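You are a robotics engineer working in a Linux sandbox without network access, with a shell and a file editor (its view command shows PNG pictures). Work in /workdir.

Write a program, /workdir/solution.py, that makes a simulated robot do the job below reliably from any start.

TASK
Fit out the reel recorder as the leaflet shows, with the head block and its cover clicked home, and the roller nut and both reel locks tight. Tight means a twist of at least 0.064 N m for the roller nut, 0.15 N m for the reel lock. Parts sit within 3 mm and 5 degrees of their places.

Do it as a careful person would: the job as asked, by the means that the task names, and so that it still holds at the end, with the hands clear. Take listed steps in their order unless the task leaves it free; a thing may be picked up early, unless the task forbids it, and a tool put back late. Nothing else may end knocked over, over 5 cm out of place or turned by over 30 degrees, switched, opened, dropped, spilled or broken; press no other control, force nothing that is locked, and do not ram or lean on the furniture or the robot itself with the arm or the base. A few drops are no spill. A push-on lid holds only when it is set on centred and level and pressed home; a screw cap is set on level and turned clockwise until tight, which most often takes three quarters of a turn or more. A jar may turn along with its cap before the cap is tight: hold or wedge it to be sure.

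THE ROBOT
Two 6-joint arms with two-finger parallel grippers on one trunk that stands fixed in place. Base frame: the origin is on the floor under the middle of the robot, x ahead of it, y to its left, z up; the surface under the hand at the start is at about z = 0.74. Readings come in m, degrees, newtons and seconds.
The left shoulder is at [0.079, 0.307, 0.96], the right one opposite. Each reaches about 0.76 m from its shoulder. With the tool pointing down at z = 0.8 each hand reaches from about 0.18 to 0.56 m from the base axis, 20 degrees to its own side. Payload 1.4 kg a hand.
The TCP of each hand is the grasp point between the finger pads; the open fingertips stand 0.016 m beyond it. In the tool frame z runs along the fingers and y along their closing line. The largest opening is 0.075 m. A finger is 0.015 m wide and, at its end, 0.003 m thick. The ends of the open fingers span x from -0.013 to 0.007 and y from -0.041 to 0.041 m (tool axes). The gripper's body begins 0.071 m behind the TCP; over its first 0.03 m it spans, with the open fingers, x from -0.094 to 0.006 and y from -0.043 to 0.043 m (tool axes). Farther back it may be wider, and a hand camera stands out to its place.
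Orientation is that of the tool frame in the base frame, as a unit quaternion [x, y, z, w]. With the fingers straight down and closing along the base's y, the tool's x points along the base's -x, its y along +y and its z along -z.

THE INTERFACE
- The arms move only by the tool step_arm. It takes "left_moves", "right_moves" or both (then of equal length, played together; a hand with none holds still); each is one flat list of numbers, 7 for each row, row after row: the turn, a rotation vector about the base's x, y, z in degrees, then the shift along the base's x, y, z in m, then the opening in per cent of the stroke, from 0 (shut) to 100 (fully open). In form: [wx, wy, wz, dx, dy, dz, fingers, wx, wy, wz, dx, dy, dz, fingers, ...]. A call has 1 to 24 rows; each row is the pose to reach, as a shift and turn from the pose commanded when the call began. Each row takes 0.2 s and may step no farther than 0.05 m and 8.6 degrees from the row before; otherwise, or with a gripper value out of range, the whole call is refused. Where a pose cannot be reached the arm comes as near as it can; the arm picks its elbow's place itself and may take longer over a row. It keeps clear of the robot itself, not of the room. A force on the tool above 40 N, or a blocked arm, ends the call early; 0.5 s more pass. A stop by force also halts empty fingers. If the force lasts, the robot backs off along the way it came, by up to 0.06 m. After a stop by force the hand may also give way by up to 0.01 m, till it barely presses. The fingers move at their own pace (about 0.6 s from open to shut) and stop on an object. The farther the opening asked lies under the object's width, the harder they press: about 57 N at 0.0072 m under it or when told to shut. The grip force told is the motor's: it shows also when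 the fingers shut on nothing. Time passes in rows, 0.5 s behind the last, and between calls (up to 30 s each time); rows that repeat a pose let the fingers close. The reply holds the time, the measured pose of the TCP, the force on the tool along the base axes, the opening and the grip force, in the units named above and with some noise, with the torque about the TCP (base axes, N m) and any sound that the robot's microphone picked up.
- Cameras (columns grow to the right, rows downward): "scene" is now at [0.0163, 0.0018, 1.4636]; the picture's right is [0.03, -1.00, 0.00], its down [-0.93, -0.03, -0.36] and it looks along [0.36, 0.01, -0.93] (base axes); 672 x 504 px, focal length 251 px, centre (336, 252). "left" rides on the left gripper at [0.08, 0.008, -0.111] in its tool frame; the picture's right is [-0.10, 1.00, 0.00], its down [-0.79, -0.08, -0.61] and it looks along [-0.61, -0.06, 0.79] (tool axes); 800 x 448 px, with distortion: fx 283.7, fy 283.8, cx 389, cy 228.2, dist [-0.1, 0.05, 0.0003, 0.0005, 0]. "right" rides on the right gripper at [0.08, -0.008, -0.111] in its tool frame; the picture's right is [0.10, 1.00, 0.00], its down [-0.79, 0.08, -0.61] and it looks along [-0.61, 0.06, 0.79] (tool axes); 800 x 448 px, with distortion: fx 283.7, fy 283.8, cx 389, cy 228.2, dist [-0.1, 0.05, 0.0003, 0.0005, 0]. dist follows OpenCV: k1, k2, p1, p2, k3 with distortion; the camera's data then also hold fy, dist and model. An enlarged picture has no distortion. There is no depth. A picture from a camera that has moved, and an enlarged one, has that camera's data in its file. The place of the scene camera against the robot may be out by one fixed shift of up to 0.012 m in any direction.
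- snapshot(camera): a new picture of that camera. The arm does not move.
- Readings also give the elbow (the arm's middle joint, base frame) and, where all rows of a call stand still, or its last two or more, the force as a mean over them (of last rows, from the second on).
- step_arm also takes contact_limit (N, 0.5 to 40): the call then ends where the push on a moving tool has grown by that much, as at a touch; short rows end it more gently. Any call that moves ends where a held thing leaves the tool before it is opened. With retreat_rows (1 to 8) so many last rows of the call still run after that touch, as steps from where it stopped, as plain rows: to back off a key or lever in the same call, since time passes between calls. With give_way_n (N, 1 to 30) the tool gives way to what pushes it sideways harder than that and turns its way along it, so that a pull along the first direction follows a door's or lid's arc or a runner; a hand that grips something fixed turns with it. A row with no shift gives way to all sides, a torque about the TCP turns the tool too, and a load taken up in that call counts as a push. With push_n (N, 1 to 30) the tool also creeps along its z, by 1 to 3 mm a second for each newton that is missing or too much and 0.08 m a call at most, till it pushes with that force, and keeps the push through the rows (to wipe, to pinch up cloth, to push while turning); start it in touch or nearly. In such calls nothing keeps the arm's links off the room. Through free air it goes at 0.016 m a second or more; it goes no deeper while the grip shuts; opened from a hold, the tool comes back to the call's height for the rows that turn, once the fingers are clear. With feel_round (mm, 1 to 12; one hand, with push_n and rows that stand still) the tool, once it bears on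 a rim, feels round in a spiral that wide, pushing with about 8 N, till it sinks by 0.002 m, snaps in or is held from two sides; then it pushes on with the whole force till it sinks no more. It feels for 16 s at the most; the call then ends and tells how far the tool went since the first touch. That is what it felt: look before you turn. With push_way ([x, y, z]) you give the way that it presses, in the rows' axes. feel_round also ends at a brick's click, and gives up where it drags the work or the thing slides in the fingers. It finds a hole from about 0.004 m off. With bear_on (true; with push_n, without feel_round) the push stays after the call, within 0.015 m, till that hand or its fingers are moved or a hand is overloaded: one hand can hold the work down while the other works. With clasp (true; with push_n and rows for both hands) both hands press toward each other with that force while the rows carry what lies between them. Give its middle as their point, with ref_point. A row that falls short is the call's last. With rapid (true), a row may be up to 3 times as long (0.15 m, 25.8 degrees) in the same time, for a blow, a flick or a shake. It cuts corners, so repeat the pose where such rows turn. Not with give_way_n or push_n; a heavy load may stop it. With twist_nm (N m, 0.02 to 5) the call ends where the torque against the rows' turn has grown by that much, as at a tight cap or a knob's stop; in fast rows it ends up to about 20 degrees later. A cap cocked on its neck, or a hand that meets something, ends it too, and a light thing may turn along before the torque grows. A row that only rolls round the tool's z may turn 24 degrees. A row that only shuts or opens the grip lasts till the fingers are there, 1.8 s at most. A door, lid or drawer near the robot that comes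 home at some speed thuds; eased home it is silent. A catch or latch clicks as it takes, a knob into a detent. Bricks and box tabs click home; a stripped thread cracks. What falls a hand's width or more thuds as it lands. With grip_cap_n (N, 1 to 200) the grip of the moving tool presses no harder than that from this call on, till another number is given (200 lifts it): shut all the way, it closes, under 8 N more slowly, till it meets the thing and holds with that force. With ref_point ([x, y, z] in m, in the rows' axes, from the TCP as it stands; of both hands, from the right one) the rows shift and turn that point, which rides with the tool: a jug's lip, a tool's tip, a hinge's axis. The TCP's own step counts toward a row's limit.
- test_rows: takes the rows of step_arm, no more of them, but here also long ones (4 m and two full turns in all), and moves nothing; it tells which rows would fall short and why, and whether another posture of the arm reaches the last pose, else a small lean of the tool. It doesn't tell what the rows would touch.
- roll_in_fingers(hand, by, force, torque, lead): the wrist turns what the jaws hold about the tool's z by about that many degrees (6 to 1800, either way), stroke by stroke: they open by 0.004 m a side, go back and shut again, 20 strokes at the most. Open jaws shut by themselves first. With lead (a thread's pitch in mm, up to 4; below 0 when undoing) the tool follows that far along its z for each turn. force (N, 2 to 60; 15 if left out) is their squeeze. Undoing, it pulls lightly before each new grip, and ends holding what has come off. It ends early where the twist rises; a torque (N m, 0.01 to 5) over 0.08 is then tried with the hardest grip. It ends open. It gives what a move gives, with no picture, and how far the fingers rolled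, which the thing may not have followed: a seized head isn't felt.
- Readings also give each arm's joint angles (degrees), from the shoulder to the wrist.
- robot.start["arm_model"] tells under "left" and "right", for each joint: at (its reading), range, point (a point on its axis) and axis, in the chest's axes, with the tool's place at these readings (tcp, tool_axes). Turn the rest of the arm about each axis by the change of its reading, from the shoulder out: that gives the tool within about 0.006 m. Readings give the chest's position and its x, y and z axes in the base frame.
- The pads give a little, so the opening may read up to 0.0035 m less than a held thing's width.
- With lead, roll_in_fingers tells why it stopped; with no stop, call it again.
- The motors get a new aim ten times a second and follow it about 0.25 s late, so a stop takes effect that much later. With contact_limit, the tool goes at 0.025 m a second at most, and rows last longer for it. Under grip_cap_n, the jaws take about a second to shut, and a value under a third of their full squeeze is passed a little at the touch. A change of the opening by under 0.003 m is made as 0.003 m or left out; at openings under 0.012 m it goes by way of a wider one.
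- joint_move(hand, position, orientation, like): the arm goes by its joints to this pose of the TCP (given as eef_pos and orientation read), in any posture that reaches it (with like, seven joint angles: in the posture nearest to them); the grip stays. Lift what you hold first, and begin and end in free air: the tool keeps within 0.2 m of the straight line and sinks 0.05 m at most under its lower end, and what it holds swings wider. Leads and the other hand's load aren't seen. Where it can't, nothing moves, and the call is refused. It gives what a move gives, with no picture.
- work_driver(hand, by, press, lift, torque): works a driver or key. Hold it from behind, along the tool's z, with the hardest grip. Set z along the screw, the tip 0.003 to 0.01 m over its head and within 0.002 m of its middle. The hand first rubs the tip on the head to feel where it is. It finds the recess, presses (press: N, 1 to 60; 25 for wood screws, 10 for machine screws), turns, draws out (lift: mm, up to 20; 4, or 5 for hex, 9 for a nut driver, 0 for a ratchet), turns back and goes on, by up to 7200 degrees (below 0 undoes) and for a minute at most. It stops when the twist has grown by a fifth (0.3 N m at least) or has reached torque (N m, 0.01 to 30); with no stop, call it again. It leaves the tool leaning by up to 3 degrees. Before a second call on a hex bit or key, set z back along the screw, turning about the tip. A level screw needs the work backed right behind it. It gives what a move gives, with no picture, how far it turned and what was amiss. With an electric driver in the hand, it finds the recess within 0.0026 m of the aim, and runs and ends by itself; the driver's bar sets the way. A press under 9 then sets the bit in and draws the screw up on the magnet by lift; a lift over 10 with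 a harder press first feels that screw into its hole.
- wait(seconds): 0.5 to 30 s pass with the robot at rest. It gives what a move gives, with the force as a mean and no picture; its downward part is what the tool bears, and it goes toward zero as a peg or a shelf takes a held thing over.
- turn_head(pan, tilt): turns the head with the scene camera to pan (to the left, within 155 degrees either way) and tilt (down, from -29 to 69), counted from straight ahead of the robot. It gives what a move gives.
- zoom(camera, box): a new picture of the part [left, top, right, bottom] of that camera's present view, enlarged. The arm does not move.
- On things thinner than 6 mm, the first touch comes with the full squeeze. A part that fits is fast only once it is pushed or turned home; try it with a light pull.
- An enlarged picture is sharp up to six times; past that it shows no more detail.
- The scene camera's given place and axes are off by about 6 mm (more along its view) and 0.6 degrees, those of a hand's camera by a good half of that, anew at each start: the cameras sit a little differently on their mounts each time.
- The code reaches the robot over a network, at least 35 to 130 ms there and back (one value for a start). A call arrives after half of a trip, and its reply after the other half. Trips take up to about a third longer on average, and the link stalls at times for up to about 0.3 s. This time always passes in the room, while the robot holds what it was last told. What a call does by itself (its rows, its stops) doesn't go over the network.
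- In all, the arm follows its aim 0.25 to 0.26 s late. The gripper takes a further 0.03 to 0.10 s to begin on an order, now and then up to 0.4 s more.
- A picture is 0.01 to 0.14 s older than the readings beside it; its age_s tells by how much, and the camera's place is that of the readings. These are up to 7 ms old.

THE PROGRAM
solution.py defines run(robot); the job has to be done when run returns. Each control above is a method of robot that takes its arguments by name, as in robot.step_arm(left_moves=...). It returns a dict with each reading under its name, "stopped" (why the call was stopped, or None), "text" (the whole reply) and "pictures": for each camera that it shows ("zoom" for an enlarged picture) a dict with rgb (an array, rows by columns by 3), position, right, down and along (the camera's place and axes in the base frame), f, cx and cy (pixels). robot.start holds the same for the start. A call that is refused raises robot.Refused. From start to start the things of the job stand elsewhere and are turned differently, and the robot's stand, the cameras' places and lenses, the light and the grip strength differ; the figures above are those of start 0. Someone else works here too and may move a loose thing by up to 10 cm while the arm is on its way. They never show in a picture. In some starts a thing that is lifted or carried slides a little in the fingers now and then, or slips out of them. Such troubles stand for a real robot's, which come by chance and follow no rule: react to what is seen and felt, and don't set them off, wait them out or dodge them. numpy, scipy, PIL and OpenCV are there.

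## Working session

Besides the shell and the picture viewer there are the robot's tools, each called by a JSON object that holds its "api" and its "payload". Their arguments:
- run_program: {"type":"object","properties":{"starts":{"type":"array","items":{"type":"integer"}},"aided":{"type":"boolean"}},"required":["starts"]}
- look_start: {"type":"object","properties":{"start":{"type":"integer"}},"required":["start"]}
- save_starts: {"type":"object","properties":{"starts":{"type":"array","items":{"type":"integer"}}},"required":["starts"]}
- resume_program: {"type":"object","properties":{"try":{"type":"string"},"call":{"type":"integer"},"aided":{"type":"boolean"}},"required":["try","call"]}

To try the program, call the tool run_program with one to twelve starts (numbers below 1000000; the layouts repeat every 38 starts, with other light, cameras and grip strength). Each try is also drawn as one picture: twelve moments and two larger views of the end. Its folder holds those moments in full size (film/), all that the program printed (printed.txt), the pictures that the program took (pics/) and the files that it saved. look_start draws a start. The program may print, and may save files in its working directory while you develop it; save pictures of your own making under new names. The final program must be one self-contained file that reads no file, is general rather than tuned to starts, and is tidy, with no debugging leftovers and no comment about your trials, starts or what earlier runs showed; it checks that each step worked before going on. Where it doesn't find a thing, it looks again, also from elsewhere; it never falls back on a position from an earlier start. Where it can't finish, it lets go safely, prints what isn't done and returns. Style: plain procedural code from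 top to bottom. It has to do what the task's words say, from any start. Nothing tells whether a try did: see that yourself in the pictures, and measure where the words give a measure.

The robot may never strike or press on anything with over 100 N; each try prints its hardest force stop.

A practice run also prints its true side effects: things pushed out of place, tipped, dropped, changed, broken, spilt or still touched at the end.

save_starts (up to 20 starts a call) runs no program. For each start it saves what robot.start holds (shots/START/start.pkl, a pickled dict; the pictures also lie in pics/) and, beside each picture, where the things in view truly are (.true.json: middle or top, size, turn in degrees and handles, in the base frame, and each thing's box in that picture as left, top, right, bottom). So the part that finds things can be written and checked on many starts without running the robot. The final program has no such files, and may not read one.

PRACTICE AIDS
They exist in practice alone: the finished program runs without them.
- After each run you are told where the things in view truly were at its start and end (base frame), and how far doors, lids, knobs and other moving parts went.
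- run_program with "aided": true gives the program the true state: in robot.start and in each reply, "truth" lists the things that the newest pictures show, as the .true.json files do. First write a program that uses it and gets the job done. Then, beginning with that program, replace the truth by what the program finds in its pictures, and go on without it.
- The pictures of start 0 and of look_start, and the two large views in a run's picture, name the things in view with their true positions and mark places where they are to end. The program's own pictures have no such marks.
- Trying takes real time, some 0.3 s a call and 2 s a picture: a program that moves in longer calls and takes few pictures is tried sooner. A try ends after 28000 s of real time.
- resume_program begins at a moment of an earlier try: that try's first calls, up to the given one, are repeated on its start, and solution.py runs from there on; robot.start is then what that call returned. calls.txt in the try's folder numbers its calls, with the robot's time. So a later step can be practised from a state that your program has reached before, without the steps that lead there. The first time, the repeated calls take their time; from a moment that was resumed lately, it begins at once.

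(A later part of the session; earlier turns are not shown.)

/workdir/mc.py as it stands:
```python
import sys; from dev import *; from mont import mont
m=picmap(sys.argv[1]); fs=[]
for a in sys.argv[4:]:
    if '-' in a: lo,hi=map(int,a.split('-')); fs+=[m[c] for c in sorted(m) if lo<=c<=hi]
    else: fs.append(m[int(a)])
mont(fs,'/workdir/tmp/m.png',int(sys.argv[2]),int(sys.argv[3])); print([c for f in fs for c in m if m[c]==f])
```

```bash
cd /workdir && grep -E '=====|=>|SEATED|CONTACT|TRUTH|rolled|heard|gripped|grip force|held|lying' runs/010_start10/log.txt | cut -c1-260
```

```text
===== guide roller left 12.0 2.6094074782298184 False
  lying guide roller 0.89 149 [ -7.2  -11.38   1.08   0.19  -0.38  -0.  ] z 0.7410784188812953
  lying guide roller 0.8 313 [-1.71  0.73  1.21  0.6  -0.8   0.  ] z 0.7422932494056541
[39 t67 l gripped0] p [385.94 531.49 762.49] lag [-0.13 -0.08 -0.19 -0.35 -0.07 -0.26] F [-0.7, -0.6, 0.4] op 22.3  
grip force 25.8
  held 0.93 254 [ 0.11 -1.73 -0.82  0.67 -1.58 -0.  ] [0.06 0.17 0.14 0.24 0.27 0.01]
  held 0.91 257 [ 0.08  0.15  0.11  0.19 -0.36  0.  ] [0.06 0.16 0.13 0.22 0.28 0.01]
  held 0.89 254 [-0.11 -0.03 -0.03  0.05  0.65 -0.  ] [0.06 0.16 0.13 0.22 0.29 0.01]
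  held 0.9 254 [-0.   -0.01 -0.01 -0.04  0.03 -0.  ] [0.06 0.16 0.13 0.22 0.28 0.01]
  held 0.91 254 [ 0.01  0.    0.01 -0.01 -0.03  0.  ] [0.06 0.17 0.13 0.23 0.28 0.01]
  held 0.86 254 [-0.02  0.06  0.04  0.11  0.21 -0.  ] [0.06 0.16 0.13 0.21 0.28 0.01]
  => dipped [ 1.36  0.42 20.77  0.44  0.3  -2.67]
  => pressed [ 1.41  0.9  20.41  0.54  0.31 -2.67]
  held 0.91 255 [ 0.03 -0.15 -0.09 -0.36 -0.28 -0.  ] [0.06 0.17 0.14 0.24 0.28 0.01]
CONTACT guide roller too high by 0.596253967305737 call 73
  held 0.92 254 [-0.02  0.16  0.15  0.15  0.18  0.  ] [0.06 0.16 0.13 0.22 0.28 0.01]
  held 0.91 253 [-0.01 -0.01 -0.04  0.06  0.01  0.  ] [0.06 0.16 0.13 0.23 0.29 0.01]
  held 0.87 252 [-0.03  0.04  0.03  0.17  0.35 -0.  ] [0.06 0.15 0.13 0.21 0.28 0.01]
  held 0.89 249 [ 0.   -0.04 -0.05 -0.01 -0.15  0.  ] [0.06 0.16 0.13 0.22 0.3  0.01]
  => dipped [-0.11  2.03 16.95  1.1   0.66  1.58]
  => down [-1.39  1.03  0.89  0.08  0.17  1.87]
  => press 3 [-1.51  1.57 -0.18  0.23  0.27  1.8 ]
  => press 10 [-0.45  2.36 -0.99  0.3   0.17  1.88]
  held 0.88 248 [-0.01  0.12  0.06  0.42  0.03 -0.  ] [0.06 0.16 0.12 0.21 0.25 0.01]
SEATED guide roller True call 107 [0.06 0.29 0.53 0.31 0.29 1.9 ]
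  => opened [-0.25  4.56 -3.19  1.11  0.26  1.91]
  => lifted [ 0.01  6.25 29.23  1.38  0.36  1.92]
TRUTH guide roller [-116.94  -62.31   12.  ] -29.0 0 [0.814, 0.83] {}
TRUTH guide roller [-48.43 491.82 -62.  ] -276.0 0 [0.74, 0.756] {}
===== guide roller right 18.0 3.2663735828213696 False
  lying guide roller 0.8 145 [-2.75 -4.74 -1.47  0.08  0.45 -0.  ] z 0.7385253422281385
  lying guide roller 0.81 303 [-1.56 -1.71 -1.86  0.65  0.37  0.  ] z 0.7366655027811171
[128 t175 r gripped0] p [ 405.95 -403.42  757.47] lag [ 0.03 -0.07 -0.18 -0.5   0.58  0.55] F [-1.3, 0.4, -0.5] op 22.1  
grip force 31.1
  held 0.88 252 [ 0.19  0.25  1.33  2.56 -0.66 -0.  ] [0.05 0.16 0.12 0.19 0.25 0.01]
  held 0.91 253 [-0.06 -0.18 -0.12 -0.23  0.34 -0.  ] [0.05 0.18 0.12 0.2  0.24 0.01]
  held 0.97 251 [-0.03 -0.21 -0.13 -0.49  0.23  0.  ] [0.05 0.19 0.13 0.23 0.23 0.01]
  held 0.97 252 [ 0.01 -0.06 -0.05  0.02 -0.01 -0.  ] [0.05 0.19 0.13 0.21 0.23 0.01]
  held 0.97 251 [ 0.   -0.01 -0.   -0.06 -0.03 -0.  ] [0.05 0.18 0.13 0.2  0.23 0.01]
  held 0.97 251 [-0.01 -0.08 -0.06 -0.07  0.08 -0.  ] [0.05 0.18 0.13 0.2  0.23 0.01]
  => dipped [-0.45  0.13 19.43  0.08  0.55 -2.85]
  => pressed [-0.22  0.77 18.89  0.2   0.58 -2.78]
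  held 0.98 250 [ 0.05 -0.11 -0.07 -0.06 -0.16 -0.  ] [0.06 0.18 0.13 0.2  0.25 0.01]
CONTACT guide roller too high by 0.08321269266247863 call 164
  held 0.97 251 [-0.04  0.09  0.07  0.03  0.02  0.  ] [0.05 0.18 0.13 0.2  0.24 0.01]
  held 0.92 251 [-0.   -0.1  -0.07 -0.12  0.01 -0.  ] [0.06 0.18 0.13 0.19 0.25 0.01]
  held 0.96 250 [ 0.03  0.24  0.15  0.39 -0.1   0.  ] [0.06 0.19 0.13 0.22 0.24 0.01]
  held 0.96 250 [ 0.02 -0.19 -0.13 -0.21 -0.04 -0.  ] [0.06 0.19 0.13 0.21 0.25 0.01]
  => dipped [-0.49  1.02 18.48  0.69  0.14 -4.14]
  => pressed [ 0.27  2.91  2.55  1.94  0.05 -4.09]
  => down [-1.1   1.39  0.32  0.49 -0.05 -4.33]
  => press 3 [-0.58  2.03 -1.3   0.62  0.06 -4.21]
  held 0.89 251 [-0.02  0.46  0.34  0.43  0.05 -0.  ] [0.05 0.17 0.12 0.19 0.23 0.01]
SEATED guide roller True call 195 [-0.05  0.32  0.26  0.72  0.1  -4.26]
  => opened [ 0.56  2.77 -3.9   1.38  0.09 -4.25]
  => lifted [ 0.37  3.4  28.84  1.76  0.04 -4.19]
TRUTH guide roller [-116.94  -62.31   12.  ] -29.0 0 [0.814, 0.83] {}
TRUTH guide roller [115.61 -62.09  12.  ] -200.0 0 [0.814, 0.83] {}
===== head block left 18.0 4.901306360549119 False
  lying head block 1.0 307 [ 2.66 19.83  3.32  0.69  1.18 -0.43] z 0.7433228210294219
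  lying head block 0.31 642 [ 0.16  0.16  0.69  0.75 -0.48  2.31] z 0.7440122370517924
[228 t305 l gripped0] p [604.39 473.9  764.1 ] lag [ 0.03  1.19 -2.01  1.24  0.09  0.6 ] F [-7.6, -3.0, 0.9] op 59.6  
grip force 32.0
  held 0.97 483 [-0.25  0.09 -0.29 -1.97  1.89 -0.23] [0.04 0.13 0.07 0.06 0.18 0.3 ]
  held 0.93 513 [-0.25 -0.81  0.51 -1.34 -0.47 -1.07] [0.06 0.18 0.1  0.07 0.26 0.46]
  held 0.93 520 [-0.11 -0.34  0.15 -0.13  0.24  0.54] [0.06 0.18 0.1  0.07 0.21 0.37]
  held 0.93 516 [ 0.11 -0.16  0.07 -0.01 -0.19 -0.25] [0.06 0.16 0.09 0.07 0.2  0.35]
  held 0.94 516 [-0.02  0.01 -0.02  0.   -0.03 -0.04] [0.06 0.17 0.09 0.07 0.21 0.37]
  held 0.93 514 [ 0.07  0.09 -0.06  0.02 -0.16 -0.23] [0.07 0.19 0.1  0.07 0.24 0.42]
  => dipped [ 0.58 -0.83  7.38 -1.4  -0.88 -0.55]
  => down [-0.11 -2.48  3.6  -0.8  -0.15  0.27]
  => press 5 [ 0.68 -2.21  3.23 -0.99 -0.14  0.13]
  => press 10 [ 0.96 -2.88  2.41 -1.21 -0.22  0.15]
[275 t367 l press 200] p [436.   167.88 835.3 ] lag [ 0.02  6.5   3.57  0.98 -3.1   0.02] F [0.0, 0.2, 22.5] op 59.6  left joints allow a turn about the tool's z of: [40.0, -200.0] heard: snap
  => press 20 [ 2.92 -3.94 -0.14 -1.51 -0.47  0.06]
  held 0.92 518 [ 0.2  -0.32  0.32 -0.49 -0.71 -0.47] [0.07 0.23 0.12 0.07 0.25 0.47]
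SEATED head block True call 278 [-0.31 -0.2   2.28 -1.18 -0.54 -0.49]
  => opened [ 2.33 -0.78  1.05 -1.43 -0.86 -0.55]
  => lifted [ 2.56 -0.5  34.96 -1.39 -1.1  -0.55]
TRUTH head block [-28.46 -66.15  16.  ] 1.0 0 [0.816, 0.835] {}
===== head cover left 36.0 8.58180094253235 False
  lying head cover 0.9 293 [ 7.56 17.59  9.62  0.1  -0.98  0.14] z 0.7496222385117475
  lying head cover 0.88 495 [ 0.34 -0.01  0.02  0.58 -1.17 -0.1 ] z 0.7496377919656068
[303 t404 l gripped0] p [ 254.   -287.89  780.2 ] lag [-0.04 -0.12  1.05 -1.2  -0.14 -0.12] F [0.0, -1.5, 0.4] op 40.5  
grip force 25.7
  held 0.64 564 [-0.97 -0.36  1.08  0.09 -1.05  0.72] [0.11 0.05 0.07 0.09 0.15 0.05]
  held 0.75 553 [ 0.   -0.01  0.02 -0.05 -0.03 -0.02] [0.09 0.05 0.05 0.09 0.06 0.05]
  held 0.75 552 [ 0.05  0.    0.02 -0.   -0.   -0.02] [0.09 0.05 0.05 0.09 0.07 0.04]
  held 0.75 552 [ 0.   -0.   -0.    0.   -0.01 -0.01] [0.09 0.05 0.05 0.09 0.06 0.04]
  held 0.75 552 [-0.01 -0.    0.   -0.01  0.01 -0.01] [0.09 0.05 0.05 0.09 0.06 0.04]
  held 0.75 552 [-0.    0.01 -0.    0.01  0.    0.  ] [0.09 0.05 0.05 0.09 0.06 0.04]
  => dipped [-1.66 -0.1  20.07  0.3   0.93 -0.43]
  => down [-0.33 -0.37  1.54 -0.1   0.11 -0.05]
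  => press 5 [-1.33 -1.12  0.81 -0.21  0.22 -0.25]
  => press 10 [-2.08 -1.19  0.1  -0.19  0.31 -0.39]
[339 t449 l press 200] p [429.36 162.08 833.09] lag [ 0.02  6.05  3.84  7.22  2.47 -0.09] F [-3.1, 0.0, 23.5] op 40.5  left joints allow a turn about the tool's z of: [140.0, -100.0] heard: snap
  => press 20 [-6.77  0.23 -6.73  0.03  0.88 -0.53]
  held 0.74 554 [-0.47  0.4   0.4   0.89  0.81  0.02] [0.1  0.05 0.05 0.09 0.07 0.04]
SEATED head cover True call 342 [ 0.39 -0.27  0.55  0.6  -0.17 -0.21]
  => opened [-8.33  1.67 -8.22  1.15  1.58 -0.27]
  => lifted [-8.55  2.05 25.85  1.05  1.38 -0.26]
TRUTH head cover [-28.46 -66.15  16.  ] -180.0 0 [0.81, 0.842] {}
===== pinch roller left 0.0 1.4207181924805323 False
  lying pinch roller 0.94 184 [-8.46 -8.44  5.16  0.11  0.08 -0.  ] z 0.7451608537846588
  lying pinch roller 0.87 353 [ 0.02  0.1   1.81  0.24 -0.97  0.  ] z 0.7469664354631009
[359 t471 l gripped0] p [325.39 608.05 764.89] lag [-0.26  1.16  0.68 -0.75 -0.53  0.35] F [0.9, 1.2, 3.2] op 27.9  
grip force 25.5
  held 0.79 322 [ 0.22 -1.16 -2.08  0.45 -0.57  0.  ] [0.05 0.13 0.14 0.34 0.33 0.01]
  held 0.83 307 [-0.01  0.11  0.1   0.41  0.1  -0.  ] [0.05 0.13 0.14 0.35 0.32 0.01]
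  held 0.8 328 [ 0.02 -0.27 -0.28 -0.85 -0.76 -0.  ] [0.06 0.13 0.15 0.32 0.42 0.01]
  held 0.79 331 [-0.05  0.07  0.06  0.27  0.55 -0.  ] [0.05 0.13 0.14 0.34 0.35 0.01]
  held 0.78 327 [ 0.08  0.    0.01 -0.12 -1.34  0.  ] [0.05 0.13 0.15 0.3  0.31 0.01]
  held 0.8 332 [-0.01 -0.04 -0.06 -0.1   0.18  0.  ] [0.06 0.13 0.15 0.31 0.38 0.01]
  => dipped [ 0.06 -0.55 24.6  -0.75 -0.31 -4.37]
  => pressed [-0.3  -0.62 24.4  -0.78 -0.31 -4.46]
  held 0.81 329 [-0.04  0.04  0.05  0.2   0.72  0.  ] [0.06 0.13 0.15 0.35 0.45 0.01]
CONTACT pinch roller too high by 1.7868952409504473 call 396
  held 0.83 331 [-0.03 -0.13 -0.13 -0.35  0.02 -0.  ] [0.06 0.12 0.14 0.29 0.4  0.01]
  held 0.82 330 [ 0.    0.02  0.02  0.04 -0.03  0.  ] [0.06 0.12 0.14 0.28 0.39 0.01]
  held 0.83 330 [-0.01  0.04  0.05  0.08  0.26  0.  ] [0.06 0.12 0.14 0.3  0.4  0.01]
  held 0.77 327 [ 0.05  0.02  0.02  0.16 -0.86  0.  ] [0.06 0.13 0.15 0.31 0.34 0.01]
  => dipped [ 0.09  1.96 23.91  0.79 -0.15 -2.3 ]
  => pressed [-1.44  2.18 16.96  1.    0.32 -2.34]
  => down [-0.44  1.84 12.38  0.68  0.24 -2.36]
  => press 3 [-0.91  1.84 12.57  0.72  0.2  -2.42]
  held 0.82 328 [-0.04  0.14  0.19  0.17  1.08 -0.  ] [0.05 0.12 0.14 0.3  0.33 0.01]
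SEATED pinch roller True call 425 [-0.3   1.95 12.86  0.99  1.09 -2.52]
  => opened [-1.17  2.66 11.66  1.13  1.18 -2.54]
  => lifted [-1.51  2.99 47.23  1.12  1.09 -2.64]
TRUTH pinch roller [ 60.31 -73.97  21.  ] -107.0 0 [0.825, 0.837] {}
===== roller nut left 0.0 2.671796085639804 False
  lying roller nut 0.59 182 [13.34 -9.49  2.06 -0.12 -0.22  0.  ] z 0.7420598327906933
  lying roller nut 0.8 402 [ 0.44  3.79  7.01  0.67  0.27 -0.  ] z 0.7490656328876586
[443 t569 l gripped0] p [308.63 -71.24 768.4 ] lag [ 0.12  0.01 -0.26  0.05 -0.49  0.59] F [0.2, -0.9, -0.5] op 19.5  
grip force 31.2
  held 0.74 266 [-0.29 -1.48 -2.24 -0.01  0.94 -0.  ] [0.08 0.48 0.51 0.47 0.33 0.01]
  held 0.79 270 [ 0.24  0.24  0.52 -0.26 -0.57  0.  ] [0.08 0.32 0.35 0.32 0.32 0.01]
  held 0.8 268 [ 0.07  0.33  0.36  0.26 -0.19  0.  ] [0.08 0.3  0.32 0.3  0.3  0.01]
  held 0.77 271 [-0.   -0.28 -0.3  -0.24 -0.04  0.  ] [0.08 0.32 0.35 0.32 0.31 0.01]
  held 0.78 269 [-0.01  0.07  0.08  0.05  0.03  0.  ] [0.08 0.29 0.32 0.29 0.3  0.01]
  => dipped [ 0.05 -1.1  14.24  0.61  0.13 -1.77]
  => pressed [-0.98 -1.52 14.11  0.51  0.25 -1.9 ]
  held 0.83 267 [ 0.04 -1.59 -1.76 -1.32 -0.44  0.  ] [0.07 0.2  0.24 0.21 0.28 0.01]
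CONTACT roller nut too high by 0.4215141447325953 call 470
  held 0.79 269 [0.   1.02 1.2  0.84 0.17 0.  ] [0.08 0.28 0.31 0.28 0.32 0.01]
  held 0.79 270 [ 0.04  0.22  0.25  0.22 -0.04  0.  ] [0.08 0.36 0.39 0.36 0.32 0.01]
  held 0.83 269 [-0.03  0.58  0.64  0.48  0.3   0.  ] [0.07 0.25 0.27 0.25 0.3  0.01]
  held 0.77 271 [0.   0.04 0.04 0.09 0.02 0.  ] [0.07 0.3  0.32 0.3  0.31 0.01]
  => dipped [ 1.04 -0.23 14.83  2.37  0.32 -1.36]
  => pressed [ 0.52 -0.66 14.92  2.31  0.38 -1.46]
  held 0.76 268 [ 0.19 -0.96 -1.05 -0.83 -0.93  0.  ] [0.08 0.33 0.35 0.33 0.28 0.01]
CONTACT roller nut too high by 1.1184112134787725 call 496
  held 0.79 270 [-0.05 -0.32 -0.33 -0.34  0.07  0.  ] [0.07 0.24 0.27 0.26 0.27 0.01]
  held 0.81 271 [-0.05  0.37  0.44  0.28  0.25  0.  ] [0.08 0.25 0.28 0.26 0.3  0.01]
  => dipped [ 0.2   0.46 12.52  1.03  0.53 -3.4 ]
  => pressed [-0.17  0.35 12.42  1.01  0.61 -3.41]
  held 0.81 269 [-0.08  0.63  0.74  0.45  0.49  0.  ] [0.08 0.31 0.34 0.31 0.31 0.01]
CONTACT roller nut too high by 1.7239277386167582 call 511
  held 0.79 269 [0.01 0.44 0.48 0.36 0.09 0.  ] [0.08 0.3  0.33 0.29 0.32 0.01]
  held 0.78 270 [ 0.02 -0.24 -0.28 -0.12 -0.11 -0.  ] [0.08 0.3  0.33 0.3  0.31 0.01]
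  => dipped [ 0.31  0.79 13.47  1.34  1.2  -4.72]
  => pressed [-0.39  0.41 13.49  1.26  1.18 -4.86]
  held 0.81 270 [-0.   -0.07 -0.07 -0.1  -0.02 -0.  ] [0.08 0.34 0.36 0.33 0.3  0.01]
CONTACT roller nut too high by 2.091535762995013 call 522
  => press 3 [-0.12  0.62 13.23  0.96  1.18 -4.79]
  held 0.83 269 [-0.02  0.07  0.09  0.01  0.08  0.  ] [0.08 0.32 0.35 0.32 0.31 0.01]
SEATED roller nut False call 526 [ 0.43  0.42 13.22  0.92  1.24 -4.81]
[527 t725 l rolled0] p [351.03 170.28 833.08] lag [  3.62   9.09 -17.26   8.95  -0.2  -91.06] F [-2.0, 0.4, 3.1] op 31.9  fingers rolled: 66.0 strokes: 3 stopped: the grip shut on nothing
  => rolled [ -3.01  -2.2  -14.16  -0.12   2.84 -99.44]
fingers rolled: 66.0
TRUTH roller nut [ 59.31 -74.04  29.  ] -6.0 0 [0.832, 0.846] {}
[529 t727 l rolled0] p [351.05 170.71 833.07] lag [  3.54   9.09 -17.25   8.93  -0.24 -90.93] F [-2.1, -0.3, 2.6] op 31.8  fingers rolled: 0.0 strokes: 0 stopped: the jaws are shut, and hold nothing
  => rolled [ -2.74  -1.89 -14.17  -0.16   2.88 -99.23]
fingers rolled: 0.0
TRUTH roller nut [ 59.31 -74.04  29.  ] -6.0 0 [0.832, 0.846] {}
[531 t729 l rolled0] p [350.94 170.   833.08] lag [  3.69   9.09 -17.25   9.03  -0.22 -90.58] F [0.4, -0.3, 2.6] op 31.6  fingers rolled: 0.0 strokes: 0 stopped: the jaws are shut, and hold nothing
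  => rolled [ -3.26  -2.4  -14.16  -0.17   2.77 -99.03]
fingers rolled: 0.0
TRUTH roller nut [ 59.31 -74.04  29.  ] -6.0 0 [0.832, 0.846] {}
  => opened [ -4.32  -0.21 -15.25   0.1    3.46 -99.06]
  => lifted [ -6.62   7.55  15.72   0.89   5.48 -98.83]
TRUTH roller nut [ 59.31 -74.04  29.  ] -6.0 0 [0.832, 0.846] {}
===== red reel right 24.0 5.072562743833155 False
  lying red reel 0.93 345 [-2.91 -9.1  -1.94 -0.3   0.69 -3.48] z 0.7380553548896885
  lying red reel 0.78 579 [-0.39 -0.21  0.27 -0.56  0.9   0.29] z 0.7383287663855
[551 t757 r gripped0] p [ 376.95 -184.48  757.12] lag [-0.38  0.77  0.88 -0.97 -0.56 -0.34] F [-1.1, 0.8, 4.5] op 49.8  
grip force 25.8
  held 0.73 613 [-0.33 -1.05 -0.05 -1.42  0.77  0.11] [0.03 0.08 0.06 0.09 0.06 0.12]
  held 0.7 615 [ 0.02 -0.04  0.25 -0.23  0.02 -0.1 ] [0.04 0.08 0.06 0.09 0.06 0.13]
  held 0.75 616 [-0.05  0.13 -0.13  0.22  0.01  0.04] [0.03 0.08 0.06 0.09 0.06 0.12]
  held 0.73 615 [ 0.   -0.04  0.03 -0.07  0.01 -0.02] [0.04 0.08 0.06 0.09 0.06 0.12]
  held 0.71 615 [ 0.   -0.03  0.03 -0.04  0.01  0.  ] [0.04 0.08 0.06 0.09 0.06 0.12]
  held 0.73 615 [ 0.02  0.07 -0.06  0.12 -0.04  0.08] [0.04 0.08 0.06 0.09 0.06 0.1 ]
  => dipped [-0.35 -0.83 25.2   0.54 -0.12  2.7 ]
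  => pressed [ 0.38  0.35 24.59  0.66 -0.18  2.68]
  held 0.74 615 [-0.03 -0.09  0.11 -0.17  0.06 -0.11] [0.03 0.08 0.06 0.08 0.06 0.12]
CONTACT red reel too high by 0.9632742185505077 call 587
  held 0.71 616 [-0.04  0.18  0.16  0.08  0.14 -0.33] [0.03 0.08 0.06 0.08 0.06 0.12]
  held 0.71 616 [ 0.04 -0.14 -0.19 -0.04 -0.13  0.39] [0.04 0.08 0.06 0.09 0.06 0.11]
  held 0.72 616 [-0.01 -0.04 -0.03 -0.01 -0.02  0.05] [0.03 0.08 0.06 0.09 0.06 0.12]
  held 0.73 616 [ 0.03  0.01 -0.08  0.07 -0.05  0.13] [0.04 0.08 0.06 0.09 0.06 0.13]
  => dipped [ 0.4   1.64 24.96  0.85  0.03  3.71]
  => pressed [ 1.15  2.45 24.43  1.   -0.    3.71]
  held 0.75 613 [-0.01  0.02  0.08 -0.07  0.04 -0.15] [0.03 0.08 0.06 0.09 0.06 0.12]
CONTACT red reel too high by 1.058197043587443 call 618
  held 0.73 616 [-0.01 -0.06  0.05 -0.1   0.02  0.03] [0.04 0.08 0.06 0.09 0.06 0.13]
  held 0.73 614 [-0.    0.05 -0.05  0.08 -0.03  0.05] [0.03 0.08 0.06 0.08 0.06 0.11]
  held 0.75 613 [ 0.07  0.15 -0.06  0.2  -0.06  0.07] [0.04 0.08 0.06 0.09 0.06 0.12]
  held 0.74 615 [-0.03 -0.09 -0.02 -0.07  0.01  0.08] [0.04 0.08 0.06 0.09 0.06 0.11]
  => dipped [-0.05  1.38 25.41  0.89 -0.34  0.55]
  => pressed [ 0.83  2.07 24.8   0.99 -0.43  0.59]
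  held 0.73 612 [ 0.   -0.01  0.06 -0.08  0.03 -0.11] [0.04 0.08 0.06 0.09 0.06 0.12]
CONTACT red reel too high by 0.9167248280912456 call 650
  held 0.73 612 [-0.01 -0.03  0.09 -0.1   0.03 -0.09] [0.03 0.08 0.06 0.09 0.06 0.11]
  held 0.74 612 [ 0.    0.   -0.04  0.03 -0.02  0.07] [0.03 0.08 0.06 0.08 0.06 0.12]
  held 0.73 612 [ 0.03  0.03 -0.07  0.09 -0.04  0.12] [0.03 0.08 0.06 0.08 0.06 0.12]
  held 0.71 613 [ 0.05  0.1  -0.09  0.18 -0.08  0.15] [0.04 0.08 0.06 0.09 0.06 0.13]
  => dipped [ 0.62  1.01 24.95  0.94 -0.81 -0.97]
  => pressed [ 2.41  1.76 10.37  1.52 -1.72 -0.88]
  => down [ 1.1   0.73  1.35  0.29 -0.44 -0.94]
  => press 3 [ 2.19  0.56 -0.09  0.38 -0.55 -0.81]
  held 0.72 612 [-0.05 -0.13 -0.   -0.34  0.11 -0.09] [0.04 0.08 0.06 0.09 0.06 0.12]
SEATED red reel True call 678 [ 1.08 -1.85 -0.12 -0.38 -0.49 -1.  ]
  => opened [ 3.55 -0.04 -4.8   0.15 -0.96 -0.98]
  => lifted [ 2.93  0.22 27.68  0.16 -1.02 -0.93]
TRUTH red reel [-77.1   41.72  12.  ] -180.0 0 [0.816, 0.828] {}
===== blue reel left 0.0 2.039432732748602 False
  lying blue reel 0.92 370 [-9.38 -8.91 -0.94 -0.52 -0.76  1.92] z 0.739056547203497
  lying blue reel 0.84 516 [-0.92 -0.41  0.12 -0.56 -0.82 -0.09] z 0.7391725106643853
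[712 t960 l gripped0] p [325.85 363.65 757.45] lag [-1.7   1.24 -2.35  0.63  0.77 -2.78] F [2.0, 1.3, 4.0] op 44.2  
grip force 26.8
  held 0.79 504 [ 0.15  0.4   0.59  1.69 -2.01  0.02] [0.03 0.05 0.08 0.1  0.1  0.11]
  held 0.76 512 [ 0.   -0.14  0.19  0.37  0.2   0.31] [0.03 0.05 0.07 0.09 0.1  0.1 ]
  held 0.77 510 [ 0.03 -0.01 -0.   -0.04  0.07  0.02] [0.04 0.05 0.07 0.1  0.11 0.11]
  held 0.81 513 [ 0.01  0.01 -0.03 -0.06  0.12 -0.  ] [0.04 0.05 0.08 0.1  0.11 0.11]
```

```bash
cd /workdir && grep -E '=====|=>|SEATED|CONTACT|TRUTH|rolled|heard|gripped|grip force|lying|calib' runs/010_start10/log.txt | tail -32 | cut -c1-220; echo; echo START13;  grep -E '=====|=>|SEATED|CONTACT|TRUTH|rolled|heard|gripped|grip force|lying|calib' runs/010_start13/log.txt | cut -c1-220; cat runs/010_start1*/printed.txt | tail -30
```

```text
fingers rolled: 0.0
TRUTH roller nut [ 59.31 -74.04  29.  ] -6.0 0 [0.832, 0.846] {}
  => opened [ -4.32  -0.21 -15.25   0.1    3.46 -99.06]
  => lifted [ -6.62   7.55  15.72   0.89   5.48 -98.83]
TRUTH roller nut [ 59.31 -74.04  29.  ] -6.0 0 [0.832, 0.846] {}
===== red reel right 24.0 5.072562743833155 False
  lying red reel 0.93 345 [-2.91 -9.1  -1.94 -0.3   0.69 -3.48] z 0.7380553548896885
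  lying red reel 0.78 579 [-0.39 -0.21  0.27 -0.56  0.9   0.29] z 0.7383287663855
[551 t757 r gripped0] p [ 376.95 -184.48  757.12] lag [-0.38  0.77  0.88 -0.97 -0.56 -0.34] F [-1.1, 0.8, 4.5] op 49.8  
grip force 25.8
  => dipped [-0.35 -0.83 25.2   0.54 -0.12  2.7 ]
  => pressed [ 0.38  0.35 24.59  0.66 -0.18  2.68]
CONTACT red reel too high by 0.9632742185505077 call 587
  => dipped [ 0.4   1.64 24.96  0.85  0.03  3.71]
  => pressed [ 1.15  2.45 24.43  1.   -0.    3.71]
CONTACT red reel too high by 1.058197043587443 call 618
  => dipped [-0.05  1.38 25.41  0.89 -0.34  0.55]
  => pressed [ 0.83  2.07 24.8   0.99 -0.43  0.59]
CONTACT red reel too high by 0.9167248280912456 call 650
  => dipped [ 0.62  1.01 24.95  0.94 -0.81 -0.97]
  => pressed [ 2.41  1.76 10.37  1.52 -1.72 -0.88]
  => down [ 1.1   0.73  1.35  0.29 -0.44 -0.94]
  => press 3 [ 2.19  0.56 -0.09  0.38 -0.55 -0.81]
SEATED red reel True call 678 [ 1.08 -1.85 -0.12 -0.38 -0.49 -1.  ]
  => opened [ 3.55 -0.04 -4.8   0.15 -0.96 -0.98]
  => lifted [ 2.93  0.22 27.68  0.16 -1.02 -0.93]
TRUTH red reel [-77.1   41.72  12.  ] -180.0 0 [0.816, 0.828] {}
===== blue reel left 0.0 2.039432732748602 False
  lying blue reel 0.92 370 [-9.38 -8.91 -0.94 -0.52 -0.76  1.92] z 0.739056547203497
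  lying blue reel 0.84 516 [-0.92 -0.41  0.12 -0.56 -0.82 -0.09] z 0.7391725106643853
[712 t960 l gripped0] p [325.85 363.65 757.45] lag [-1.7   1.24 -2.35  0.63  0.77 -2.78] F [2.0, 1.3, 4.0] op 44.2  
grip force 26.8

START13
calib right [ 0.67 -0.35 -0.02 -1.83  0.54 -0.06] [-0.07 -0.01  0.07] 1.0 [358.23  26.71 810.     0.     0.    -1.76]
calib left [ 1.09 -0.78  1.58  0.96 -1.36  1.24] [ 0.2  -0.23  0.85] 1.0 [349.79  34.62 810.     0.     0.    -0.57]
===== guide roller right 0.0 1.2556865068518597 False
  lying guide roller 0.05 152 [  7.92 -18.63  -0.13  -0.     0.     0.  ] z 0.7398741637738244
  lying guide roller 0.04 307 [-2.63  2.09  0.01 -0.01  0.01  0.  ] z 0.7398804357314722
[40 t69 r gripped0] p [ 218.79 -448.62  756.98] lag [-0.04 -0.    0.01  0.   -0.02 -0.01] F [-0.2, -0.3, 0.1] op 0.0  
grip force 30.6
  => dipped [-0.37  2.31 16.44  1.48  0.83  1.34]
  => down [ 4.    0.47  0.21  0.07 -0.85  1.46]
  => press 3 [ 4.46  1.    0.08  0.16 -0.92  1.49]
  => press 10 [ 4.63  1.09 -0.33  0.2  -0.84  1.59]
SEATED guide roller True call 83 [ 4.89  0.24  0.29 -0.93 -1.44  1.44]
  => opened [ 9.89  1.22 -0.44 -0.63 -2.47  1.52]
  => lifted [11.19  2.35 35.19 -0.64 -2.73  1.56]
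TRUTH guide roller [282.96 407.12 -62.  ] -1.0 0 [0.74, 0.756] {}
TRUTH guide roller [-142.57 -473.26  -62.  ] -158.0 0 [0.74, 0.756] {}
===== guide roller left 29.999999999999996 5.583757164028762 False
  lying guide roller 0.88 157 [17.29  4.83  2.47  0.23 -0.46  0.  ] z 0.7424714314166999
  lying guide roller 0.9 325 [ 0.31  0.03  1.29  0.61 -0.61 -0.  ] z 0.7437637779785838
[105 t151 l gripped0] p [633.94 437.57 761.65] lag [ 0.41 -2.82  2.43 -2.13  0.7  -0.01] F [5.9, 2.4, 0.6] op 21.9  
grip force 25.8
  => dipped [-1.24 -2.38 18.13  4.03 -0.34  7.75]
  => pressed [-1.95 -2.06 16.96  4.48 -0.37  7.63]
  => down [-2.13 -6.81 19.79 -1.3  -0.13  7.15]
  => press 3 [-2.31 -6.02 18.09 -1.01 -0.19  7.03]
SEATED guide roller True call 162 [-1.77 -8.3  20.9  -0.72 -0.17  6.91]
  => opened [-0.87 -8.05 22.5  -0.8  -0.21  7.13]
  => lifted [-0.94 -9.4  49.69 -3.46  0.42  7.14]
TRUTH guide roller [150.47 -96.81   8.  ] 96.0 180 [0.81, 0.826] {}
TRUTH guide roller [-142.57 -473.26  -62.  ] -158.0 0 [0.74, 0.756] {}
===== head block left 0.0 2.4651305518927904 False
  lying head block 0.88 330 [-14.58 -14.07  -1.17  -0.45   1.4    1.42] z 0.7388305547958052
  lying head block 0.88 506 [ 1.47 -0.89  0.59 -0.74  0.79 -0.07] z 0.7394213420324531
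[194 t273 l gripped0] p [476.76 415.95 760.22] lag [-0.99 -0.29  0.82 -0.83 -2.66 -0.96] F [-3.5, -1.0, 1.6] op 25.3  
grip force 26.6
  => dipped [ 3.77 -4.23 12.04 -2.76 -6.42  0.25]
  => pressed [ 3.87 -4.05 11.5  -3.77 -7.89  0.42]
CONTACT head block too high by 2.5925254542598934 call 248
  => dipped [-5.88 -0.93  4.01 -2.9  -4.06 -0.56]
  => down [-3.77  0.65  1.32 -0.62 -1.96 -0.47]
  => press 5 [-5.72 -0.61 -0.31 -1.45 -3.34 -0.81]
  => press 10 [-6.18 -1.02 -1.68 -1.96 -5.12 -0.79]
  => press 20 [-7.12 -0.83 -2.66 -2.07 -5.85 -0.87]
  => press 30 [-7.01 -0.84 -2.67 -2.09 -5.87 -0.87]
SEATED head block True call 298 [-2.4   0.01  3.76 -1.6  -1.04 -0.61]
  => opened [ 6.33 -5.84  6.93 -2.57 -3.41 -0.32]
  => lifted [ 45.47 -39.44  68.47  -8.79 -11.96   0.28]
TRUTH head block [-27.68 -67.01  17.  ] 0.0 0 [0.817, 0.836] {}
===== head cover right 0.0 1.3185955837574759 False
  lying head cover 0.94 323 [-3.6  12.01 -4.03 -1.08  1.15  1.08] z 0.7359740609518396
  lying head cover 0.88 467 [ 1.04 -0.09 -0.24 -1.31 -0.14 -0.04] z 0.7357382811854731
[316 t444 r gripped0] p [ 347.66 -374.83  762.89] lag [ 0.2   1.12  0.21 -0.33 -0.45 -0.46] F [-2.3, -0.2, 3.6] op 40.3  
grip force 26.8
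  => dipped [-1.52 -1.36 19.62 -1.36  1.32 -0.49]
  => down [-1.54 -2.24  4.73 -0.5   0.77  0.12]
  => press 5 [-1.25 -3.17  4.52 -0.81  0.62  0.14]
  => press 10 [-1.27 -3.42  4.02 -0.99  0.52  0.23]
  => press 20 [-1.88 -3.6   3.31 -1.13  0.53  0.33]
  => press 30 [-4.75 -6.47 -1.8  -1.91  1.19  0.36]
SEATED head cover True call 357 [-2.98 -3.05  4.75 -0.1  -0.52  0.11]
  => opened [-6.52 -6.37 -2.71 -1.17  0.47  0.17]
  => lifted [-6.81 -7.17 32.46 -1.26  0.73  0.16]
TRUTH head cover [-32.54 -71.18  21.  ] -1.0 9 [0.81, 0.853] {}
===== pinch roller left 12.0 2.82123523855974 False
  lying pinch roller 0.96 154 [13.14  7.68  2.   -0.03 -0.14 -0.  ] z 0.7419950062314029
  lying pinch roller 0.8 305 [ 3.04  1.4  -0.37  0.43  0.23  0.  ] z 0.7416234182674867
[391 t562 l gripped0] p [583.83 351.74 779.32] lag [ 2.18  4.19 -3.25  7.25 -6.51  5.59] F [-2.3, -1.0, -0.9] op 0.0  
grip force 2.3
Traceback (most recent call last):
  File "solution.py", line 9, in run
    pick(job,part,plan); S,spin,ok=insert(job,part,plan)
                                   ~~~~~~^^^^^^^^^^^^^^^
  File "/workdir/exp1.py", line 58, in insert
    S=see_both(job,arm,part,spin)
  File "/workdir/exp1.py", line 43, in see_both
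    S=v.pose@D@spin; note('  part rel seat',tw(inv(S)@tool_pose(arm)@arm.holding)); return S
      ~~~~~~^~
ValueError: matmul: Input operand 1 does not have enough dimensions (has 0, gufunc core with signature (n?,k),(k,m?)->(n?,m?) requires 1)
Traceback (most recent call last):
  File "solution.py", line 9, in run
    pick(job,part,plan); S,spin,ok=insert(job,part,plan)
                                   ~~~~~~^^^^^^^^^^^^^^^
  File "/workdir/exp1.py", line 51, in insert
    S=see_both(job,arm,part,spin,True); fix=np.zeros(3)
  File "/workdir/exp1.py", line 43, in see_both
    S=v.pose@D@spin; note('  part rel seat',tw(inv(S)@tool_pose(arm)@arm.holding)); return S
      ~~~~~~^~
ValueError: matmul: Input operand 1 does not have enough dimensions (has 0, gufunc core with signature (n?,k),(k,m?)->(n?,m?) requires 1)
```

View /workdir/runs/010_start10/film.png

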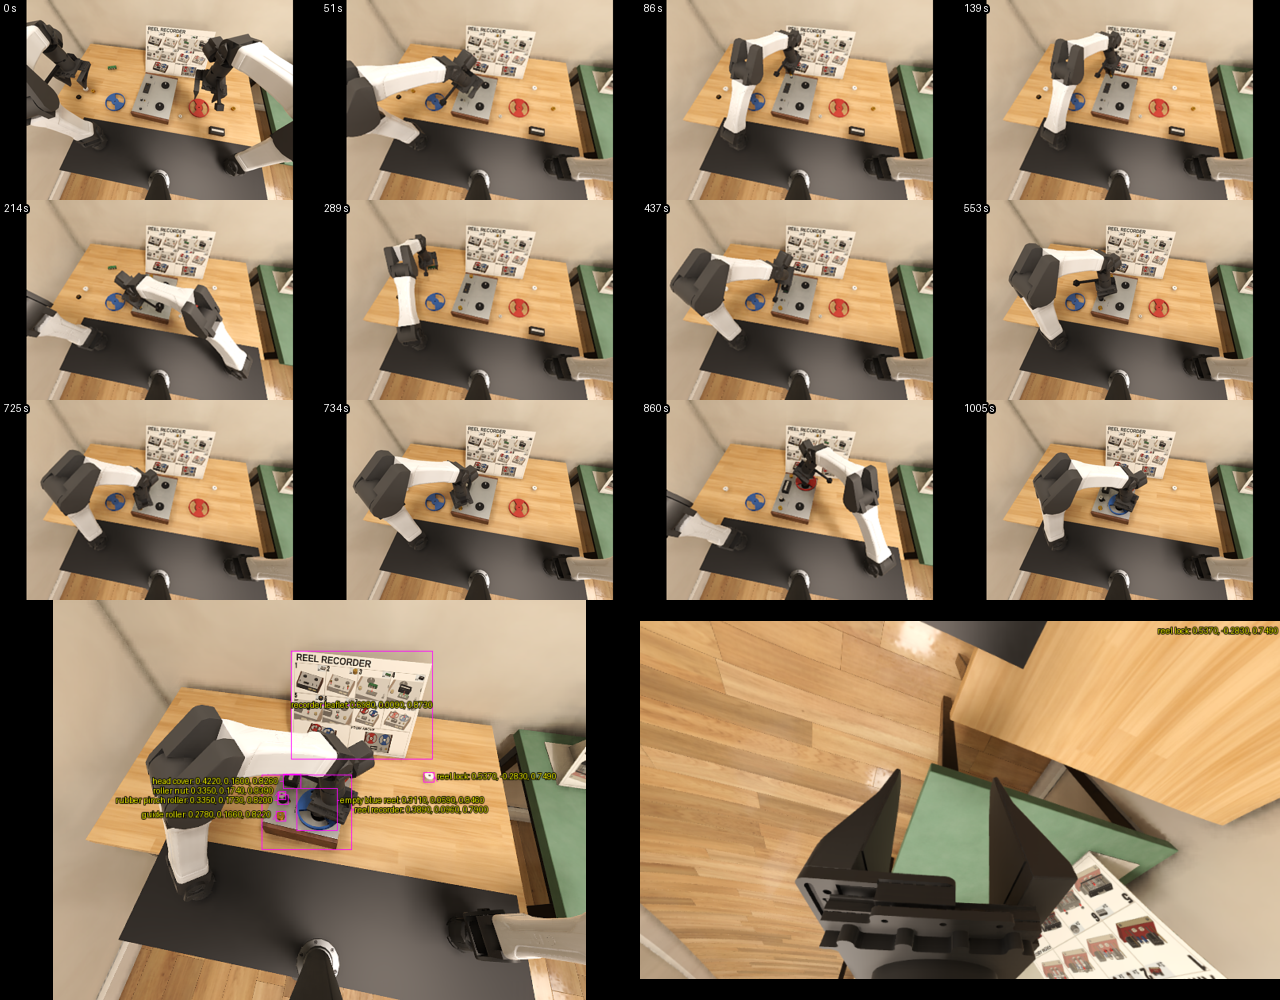

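```bash
cd /workdir && grep -n -E '^\[(19[4-9]|2[0-9][0-9]|30[0-2]) ' runs/010_start13/log.txt | cut -c1-330 | awk 'NR<=14 || NR>=50'
```

```text
366:[194 t273 l gripped0] p [476.76 415.95 760.22] lag [-0.99 -0.29  0.82 -0.83 -2.66 -0.96] F [-3.5, -1.0, 1.6] op 25.3  
368:[195 t275 l send5] p [474.78 414.86 780.82] lag [-1.21 -2.89  1.74 -0.47 -3.15 -1.12] F [8.2, 2.2, -4.4] op 25.3  
373:[199 t279 l send12] p [439.42 171.74 896.78] lag [-0.6   1.37 -4.34  3.82 -2.61 -3.8 ] F [2.4, -2.1, 0.2] op 25.3  
374:[200 t282 l send11] p [319.62 -33.09 866.29] lag [ 0.69  2.71 -3.45  3.38  0.98  0.18] F [0.2, 0.6, 2.0] op 25.3  
380:[204 t285 l send5] p [327.51 -35.7  852.74] lag [ 0.94  2.74 -3.84  3.85  2.2   1.34] F [-1.7, 0.6, 1.2] op 25.3  
382:[205 t287 l send5] p [325.74 -36.37 853.93] lag [ 0.36  1.58 -2.75  4.34  0.39  0.41] F [6.4, -6.2, 3.6] op 25.3  
384:[206 t288 l send5] p [325.08 -35.91 854.65] lag [ 0.38  1.45 -2.62  4.15 -0.07  1.  ] F [4.2, -5.3, 3.3] op 25.3  
386:[207 t290 l send7] p [326.85 -35.18 853.16] lag [ 0.9   3.46 -4.92  5.81  2.07  1.38] F [-5.4, 5.6, 0.9] op 25.3  
388:[208 t292 l send5] p [325.33 -36.07 854.24] lag [ 0.35  1.33 -2.37  3.95  0.32  0.92] F [4.6, -4.1, 3.2] op 25.3  
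390:[209 t294 l send7] p [325.42 -36.63 852.89] lag [ 0.46  3.33 -4.8   5.77  0.01  0.83] F [-4.6, 6.4, 0.3] op 25.3  
392:[210 t296 l send6] p [326.85 -34.67 854.12] lag [ 0.86  1.57 -2.89  4.4   2.09  1.36] F [2.7, -5.0, 2.0] op 25.3  
394:[211 t298 l send7] p [325.94 -36.18 852.64] lag [ 0.36  3.17 -4.6   5.56  0.41  0.43] F [-5.4, 6.5, 0.3] op 25.3  
396:[212 t299 l send5] p [325.5  -36.02 853.85] lag [ 0.38  1.45 -2.48  4.05  0.01  1.07] F [3.6, -3.2, 2.2] op 25.3  
404:[215 t302 l send7] p [325.06 -36.64 853.05] lag [ 0.18  3.33 -4.95  5.88  1.18  1.15] F [-4.4, 5.8, 0.9] op 25.3  
497:[257 t364 l send6] p [318.41 -34.18 850.06] lag [ 0.4   2.65 -4.66  5.2   1.33  0.2 ] F [-3.4, 7.5, 0.4] op 25.3  
505:[260 t366 l send5] p [318.72 -31.81 851.19] lag [ 0.55 -0.46 -2.61  3.35  0.78  0.29] F [4.3, -5.1, -0.5] op 25.3  
507:[261 t368 l send5] p [317.36 -31.56 847.41] lag [ 0.37 -0.72 -2.97  3.28  1.31  0.74] F [5.3, -5.9, -1.8] op 25.3  
509:[262 t370 l send6] p [317.25 -31.63 846.28] lag [ 0.63  2.15 -5.04  5.4   0.87 -0.1 ] F [-4.9, 7.8, -1.5] op 25.3  
511:[263 t371 l send6] p [319.31 -30.06 847.54] lag [ 0.99 -0.71 -3.07  3.39  2.75  1.04] F [4.1, -5.6, -0.6] op 25.3  
513:[264 t373 l send6] p [317.32 -31.59 846.72] lag [ 0.46  2.17 -4.94  5.25  1.51 -0.09] F [-3.6, 7.8, -1.6] op 25.3  
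515:[265 t375 l send5] p [317.67 -31.61 846.97] lag [ 0.42 -0.68 -3.14  3.5   1.07  1.07] F [4.9, -5.0, -1.5] op 25.3  
517:[266 t376 l send6] p [316.97 -31.64 846.59] lag [ 0.44  2.17 -4.98  5.28  1.01 -0.07] F [-3.3, 7.9, -1.9] op 25.3  
519:[267 t378 l send6] p [319.2  -30.05 847.15] lag [ 0.93 -0.73 -3.16  3.55  2.57  0.96] F [4.4, -7.5, -1.0] op 25.3  
527:[270 t381 l send6] p [318.22 -30.75 846.42] lag [ 0.63  1.94 -5.    5.22  0.38  0.03] F [-4.5, 6.7, -2.2] op 25.3  
529:[271 t382 l send6] p [319.61 -29.94 848.79] lag [ 1.08 -0.71 -3.05  3.29  2.32  1.09] F [3.4, -7.1, -2.2] op 25.3  
531:[272 t384 l send6] p [317.57 -30.95 846.77] lag [ 0.62  2.13 -5.24  5.5   0.78  0.73] F [-4.6, 7.3, -1.8] op 25.3  
533:[273 t386 l send6] p [319.45 -29.94 848.76] lag [ 1.16 -0.78 -2.93  3.2   2.41  0.9 ] F [3.3, -7.1, -0.5] op 25.3  
535:[274 t388 l send6] p [317.87 -30.83 846.85] lag [ 0.76  1.97 -4.97  5.16  0.65  0.09] F [-4.3, 7.0, -1.5] op 25.3  
537:[275 t389 l send6] p [319.55 -29.93 849.29] lag [ 1.12 -0.67 -3.04  3.29  2.42  1.03] F [3.1, -7.2, -1.1] op 25.3  
539:[276 t391 l send6] p [317.69 -31.05 847.19] lag [ 0.6   2.21 -5.27  5.54  0.77  0.78] F [-4.9, 6.9, -1.5] op 25.3  
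541:[277 t393 l send6] p [319.45 -29.85 849.31] lag [ 1.11 -0.61 -3.1   3.35  2.31  0.89] F [3.5, -7.4, -1.2] op 25.3  
549:[280 t395 l send6] p [318.27 -30.92 846.24] lag [ 0.78  2.01 -5.2   5.48  0.6   0.06] F [-4.9, 7.0, -2.6] op 25.3  
551:[281 t397 l send6] p [319.63 -29.72 846.97] lag [ 1.17 -0.84 -3.3   3.65  2.39  0.89] F [4.3, -5.1, -1.4] op 25.3  
553:[282 t399 l send6] p [318.17 -30.82 847.38] lag [ 0.74  1.93 -4.75  4.86  0.54  0.2 ] F [-3.7, 7.2, -1.3] op 25.3  
555:[283 t401 l send6] p [319.77 -30.02 847.98] lag [ 1.13 -1.   -2.81  3.16  2.32  0.84] F [3.7, -6.8, -2.2] op 25.3  
557:[284 t402 l send6] p [318.   -31.04 847.28] lag [ 0.54  1.91 -4.68  4.82  0.62  0.77] F [-5.3, 7.6, -1.6] op 25.3  
559:[285 t404 l send6] p [319.63 -29.93 848.47] lag [ 1.14 -0.88 -2.86  3.04  2.32  0.99] F [3.6, -7.4, -1.6] op 25.3  
561:[286 t406 l send6] p [318.37 -30.73 846.73] lag [ 0.59  2.16 -5.26  5.51  0.15  0.13] F [-4.3, 7.4, -0.7] op 25.3  
563:[287 t408 l send6] p [319.74 -30.03 849.08] lag [ 1.14 -0.74 -2.91  3.12  2.3   0.91] F [4.4, -6.9, -1.1] op 25.3  
570:[290 t410 l send6] p [317.01 -30.89 840.96] lag [ 0.57  1.77 -2.24  2.59  0.41  0.32] F [2.3, -1.2, 5.6] op 25.3  
571:[290 t410 l dipped0] p [317.01 -30.89 840.96] lag [ 0.57  1.77 -2.24  2.59  0.41  0.32] F [2.3, -1.2, 5.6] op 25.3  left joints allow a turn about the tool's z of: [180.0, -60.0]
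573:[291 t412 l send9] p [319.81 -30.08 838.32] lag [ 1.18  3.38 -4.23  3.34  1.83  0.71] F [-6.8, 7.1, 5.1] op 25.3  
574:[291 t412 l down0] p [319.81 -30.08 838.32] lag [ 1.18  3.38 -4.23  3.34  1.83  0.71] F [-6.8, 7.1, 5.1] op 25.3  left joints allow a turn about the tool's z of: [180.0, -60.0]
576:[292 t414 l send6] p [317.41 -31.05 836.67] lag [ 0.6   3.67 -0.95  3.56  1.01  0.14] F [2.1, -3.9, 13.2] op 25.3  
577:[292 t414 l press 50] p [317.41 -31.05 836.67] lag [ 0.6   3.67 -0.95  3.56  1.01  0.14] F [2.1, -3.9, 13.2] op 25.3  left joints allow a turn about the tool's z of: [180.0, -60.0]
579:[293 t416 l send6] p [316.39 -31.3  835.24] lag [0.61 4.97 0.2  4.34 2.13 0.47] F [0.6, -1.0, 17.9] op 25.3  
580:[293 t416 l press 100] p [316.39 -31.3  835.24] lag [0.61 4.97 0.2  4.34 2.13 0.47] F [0.6, -1.0, 17.9] op 25.3  left joints allow a turn about the tool's z of: [180.0, -60.0]
582:[294 t417 l send6] p [315.22 -31.06 834.23] lag [0.33 7.24 3.37 4.26 2.9  0.43] F [0.9, -0.7, 21.8] op 25.3  
583:[294 t417 l press 200] p [315.22 -31.06 834.23] lag [0.33 7.24 3.37 4.26 2.9  0.43] F [0.9, -0.7, 21.8] op 25.3  left hand out of reach, approached as far as the arm can: row 3 (row 3: the arm would meet the robot's body; short by 0.011 m and 1.0 degrees) left joints allow a turn about the tool's z of: [150.0, -60.0]
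585:[295 t418 l send6] p [315.33 -31.06 834.22] lag [-0.01  9.64  6.38  4.61  3.5   0.49] F [0.2, -0.8, 22.0] op 25.3  
586:[295 t418 l press 300] p [315.33 -31.06 834.22] lag [-0.01  9.64  6.38  4.61  3.5   0.49] F [0.2, -0.8, 22.0] op 25.3  left hand out of reach, approached as far as the arm can: row 1 (row 1: the arm would meet the robot's body; short by 0.01 m and 1.0 degrees) left joints allow a turn about the tool's z of: [150.0, -60.0]
588:[296 t420 l send6] p [319.26 -31.83 838.98] lag [-0.02  1.63  1.32 -0.1   1.02  0.02] F [-6.3, 8.0, 1.9] op 25.3  
595:[299 t421 l send3] p [328.2  -37.7  842.41] lag [ 0.02  1.6   1.6   1.96  2.4  -0.13] F [-4.3, 7.8, 0.3] op 37.5  
596:[299 t421 l opened0] p [328.2  -37.7  842.41] lag [ 0.02  1.6   1.6   1.96  2.4  -0.13] F [-4.3, 7.8, 0.3] op 37.5  left joints allow a turn about the tool's z of: [180.0, -60.0]
598:[300 t424 l send8] p [363.84 -69.35 903.69] lag [-0.17 -1.84  2.51  8.08  3.01 -0.99] F [-1.0, 2.5, -4.3] op 37.5  
599:[301 t425 l lifted0] p [363.87 -69.56 903.89] lag [-0.15 -1.83  2.52  8.11  3.04 -0.99] F [-0.3, 1.6, -4.0] op 37.5  
```

```bash
cd /workdir && python3 mc.py 010_13 3 520 24-28 391-400; sed -n 1,12p runs/010_start13/calls.txt
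```

```text
[25, 28, 394, 395, 398, 399]
1 3.6 s step_arm
2 7.0 s step_arm
3 8.1 s wait
4 8.2 s snapshot
5 11.7 s step_arm
6 12.8 s wait
7 12.9 s snapshot
8 17.8 s step_arm
9 18.9 s wait
10 19.0 s snapshot
11 22.2 s step_arm
12 23.3 s wait
```

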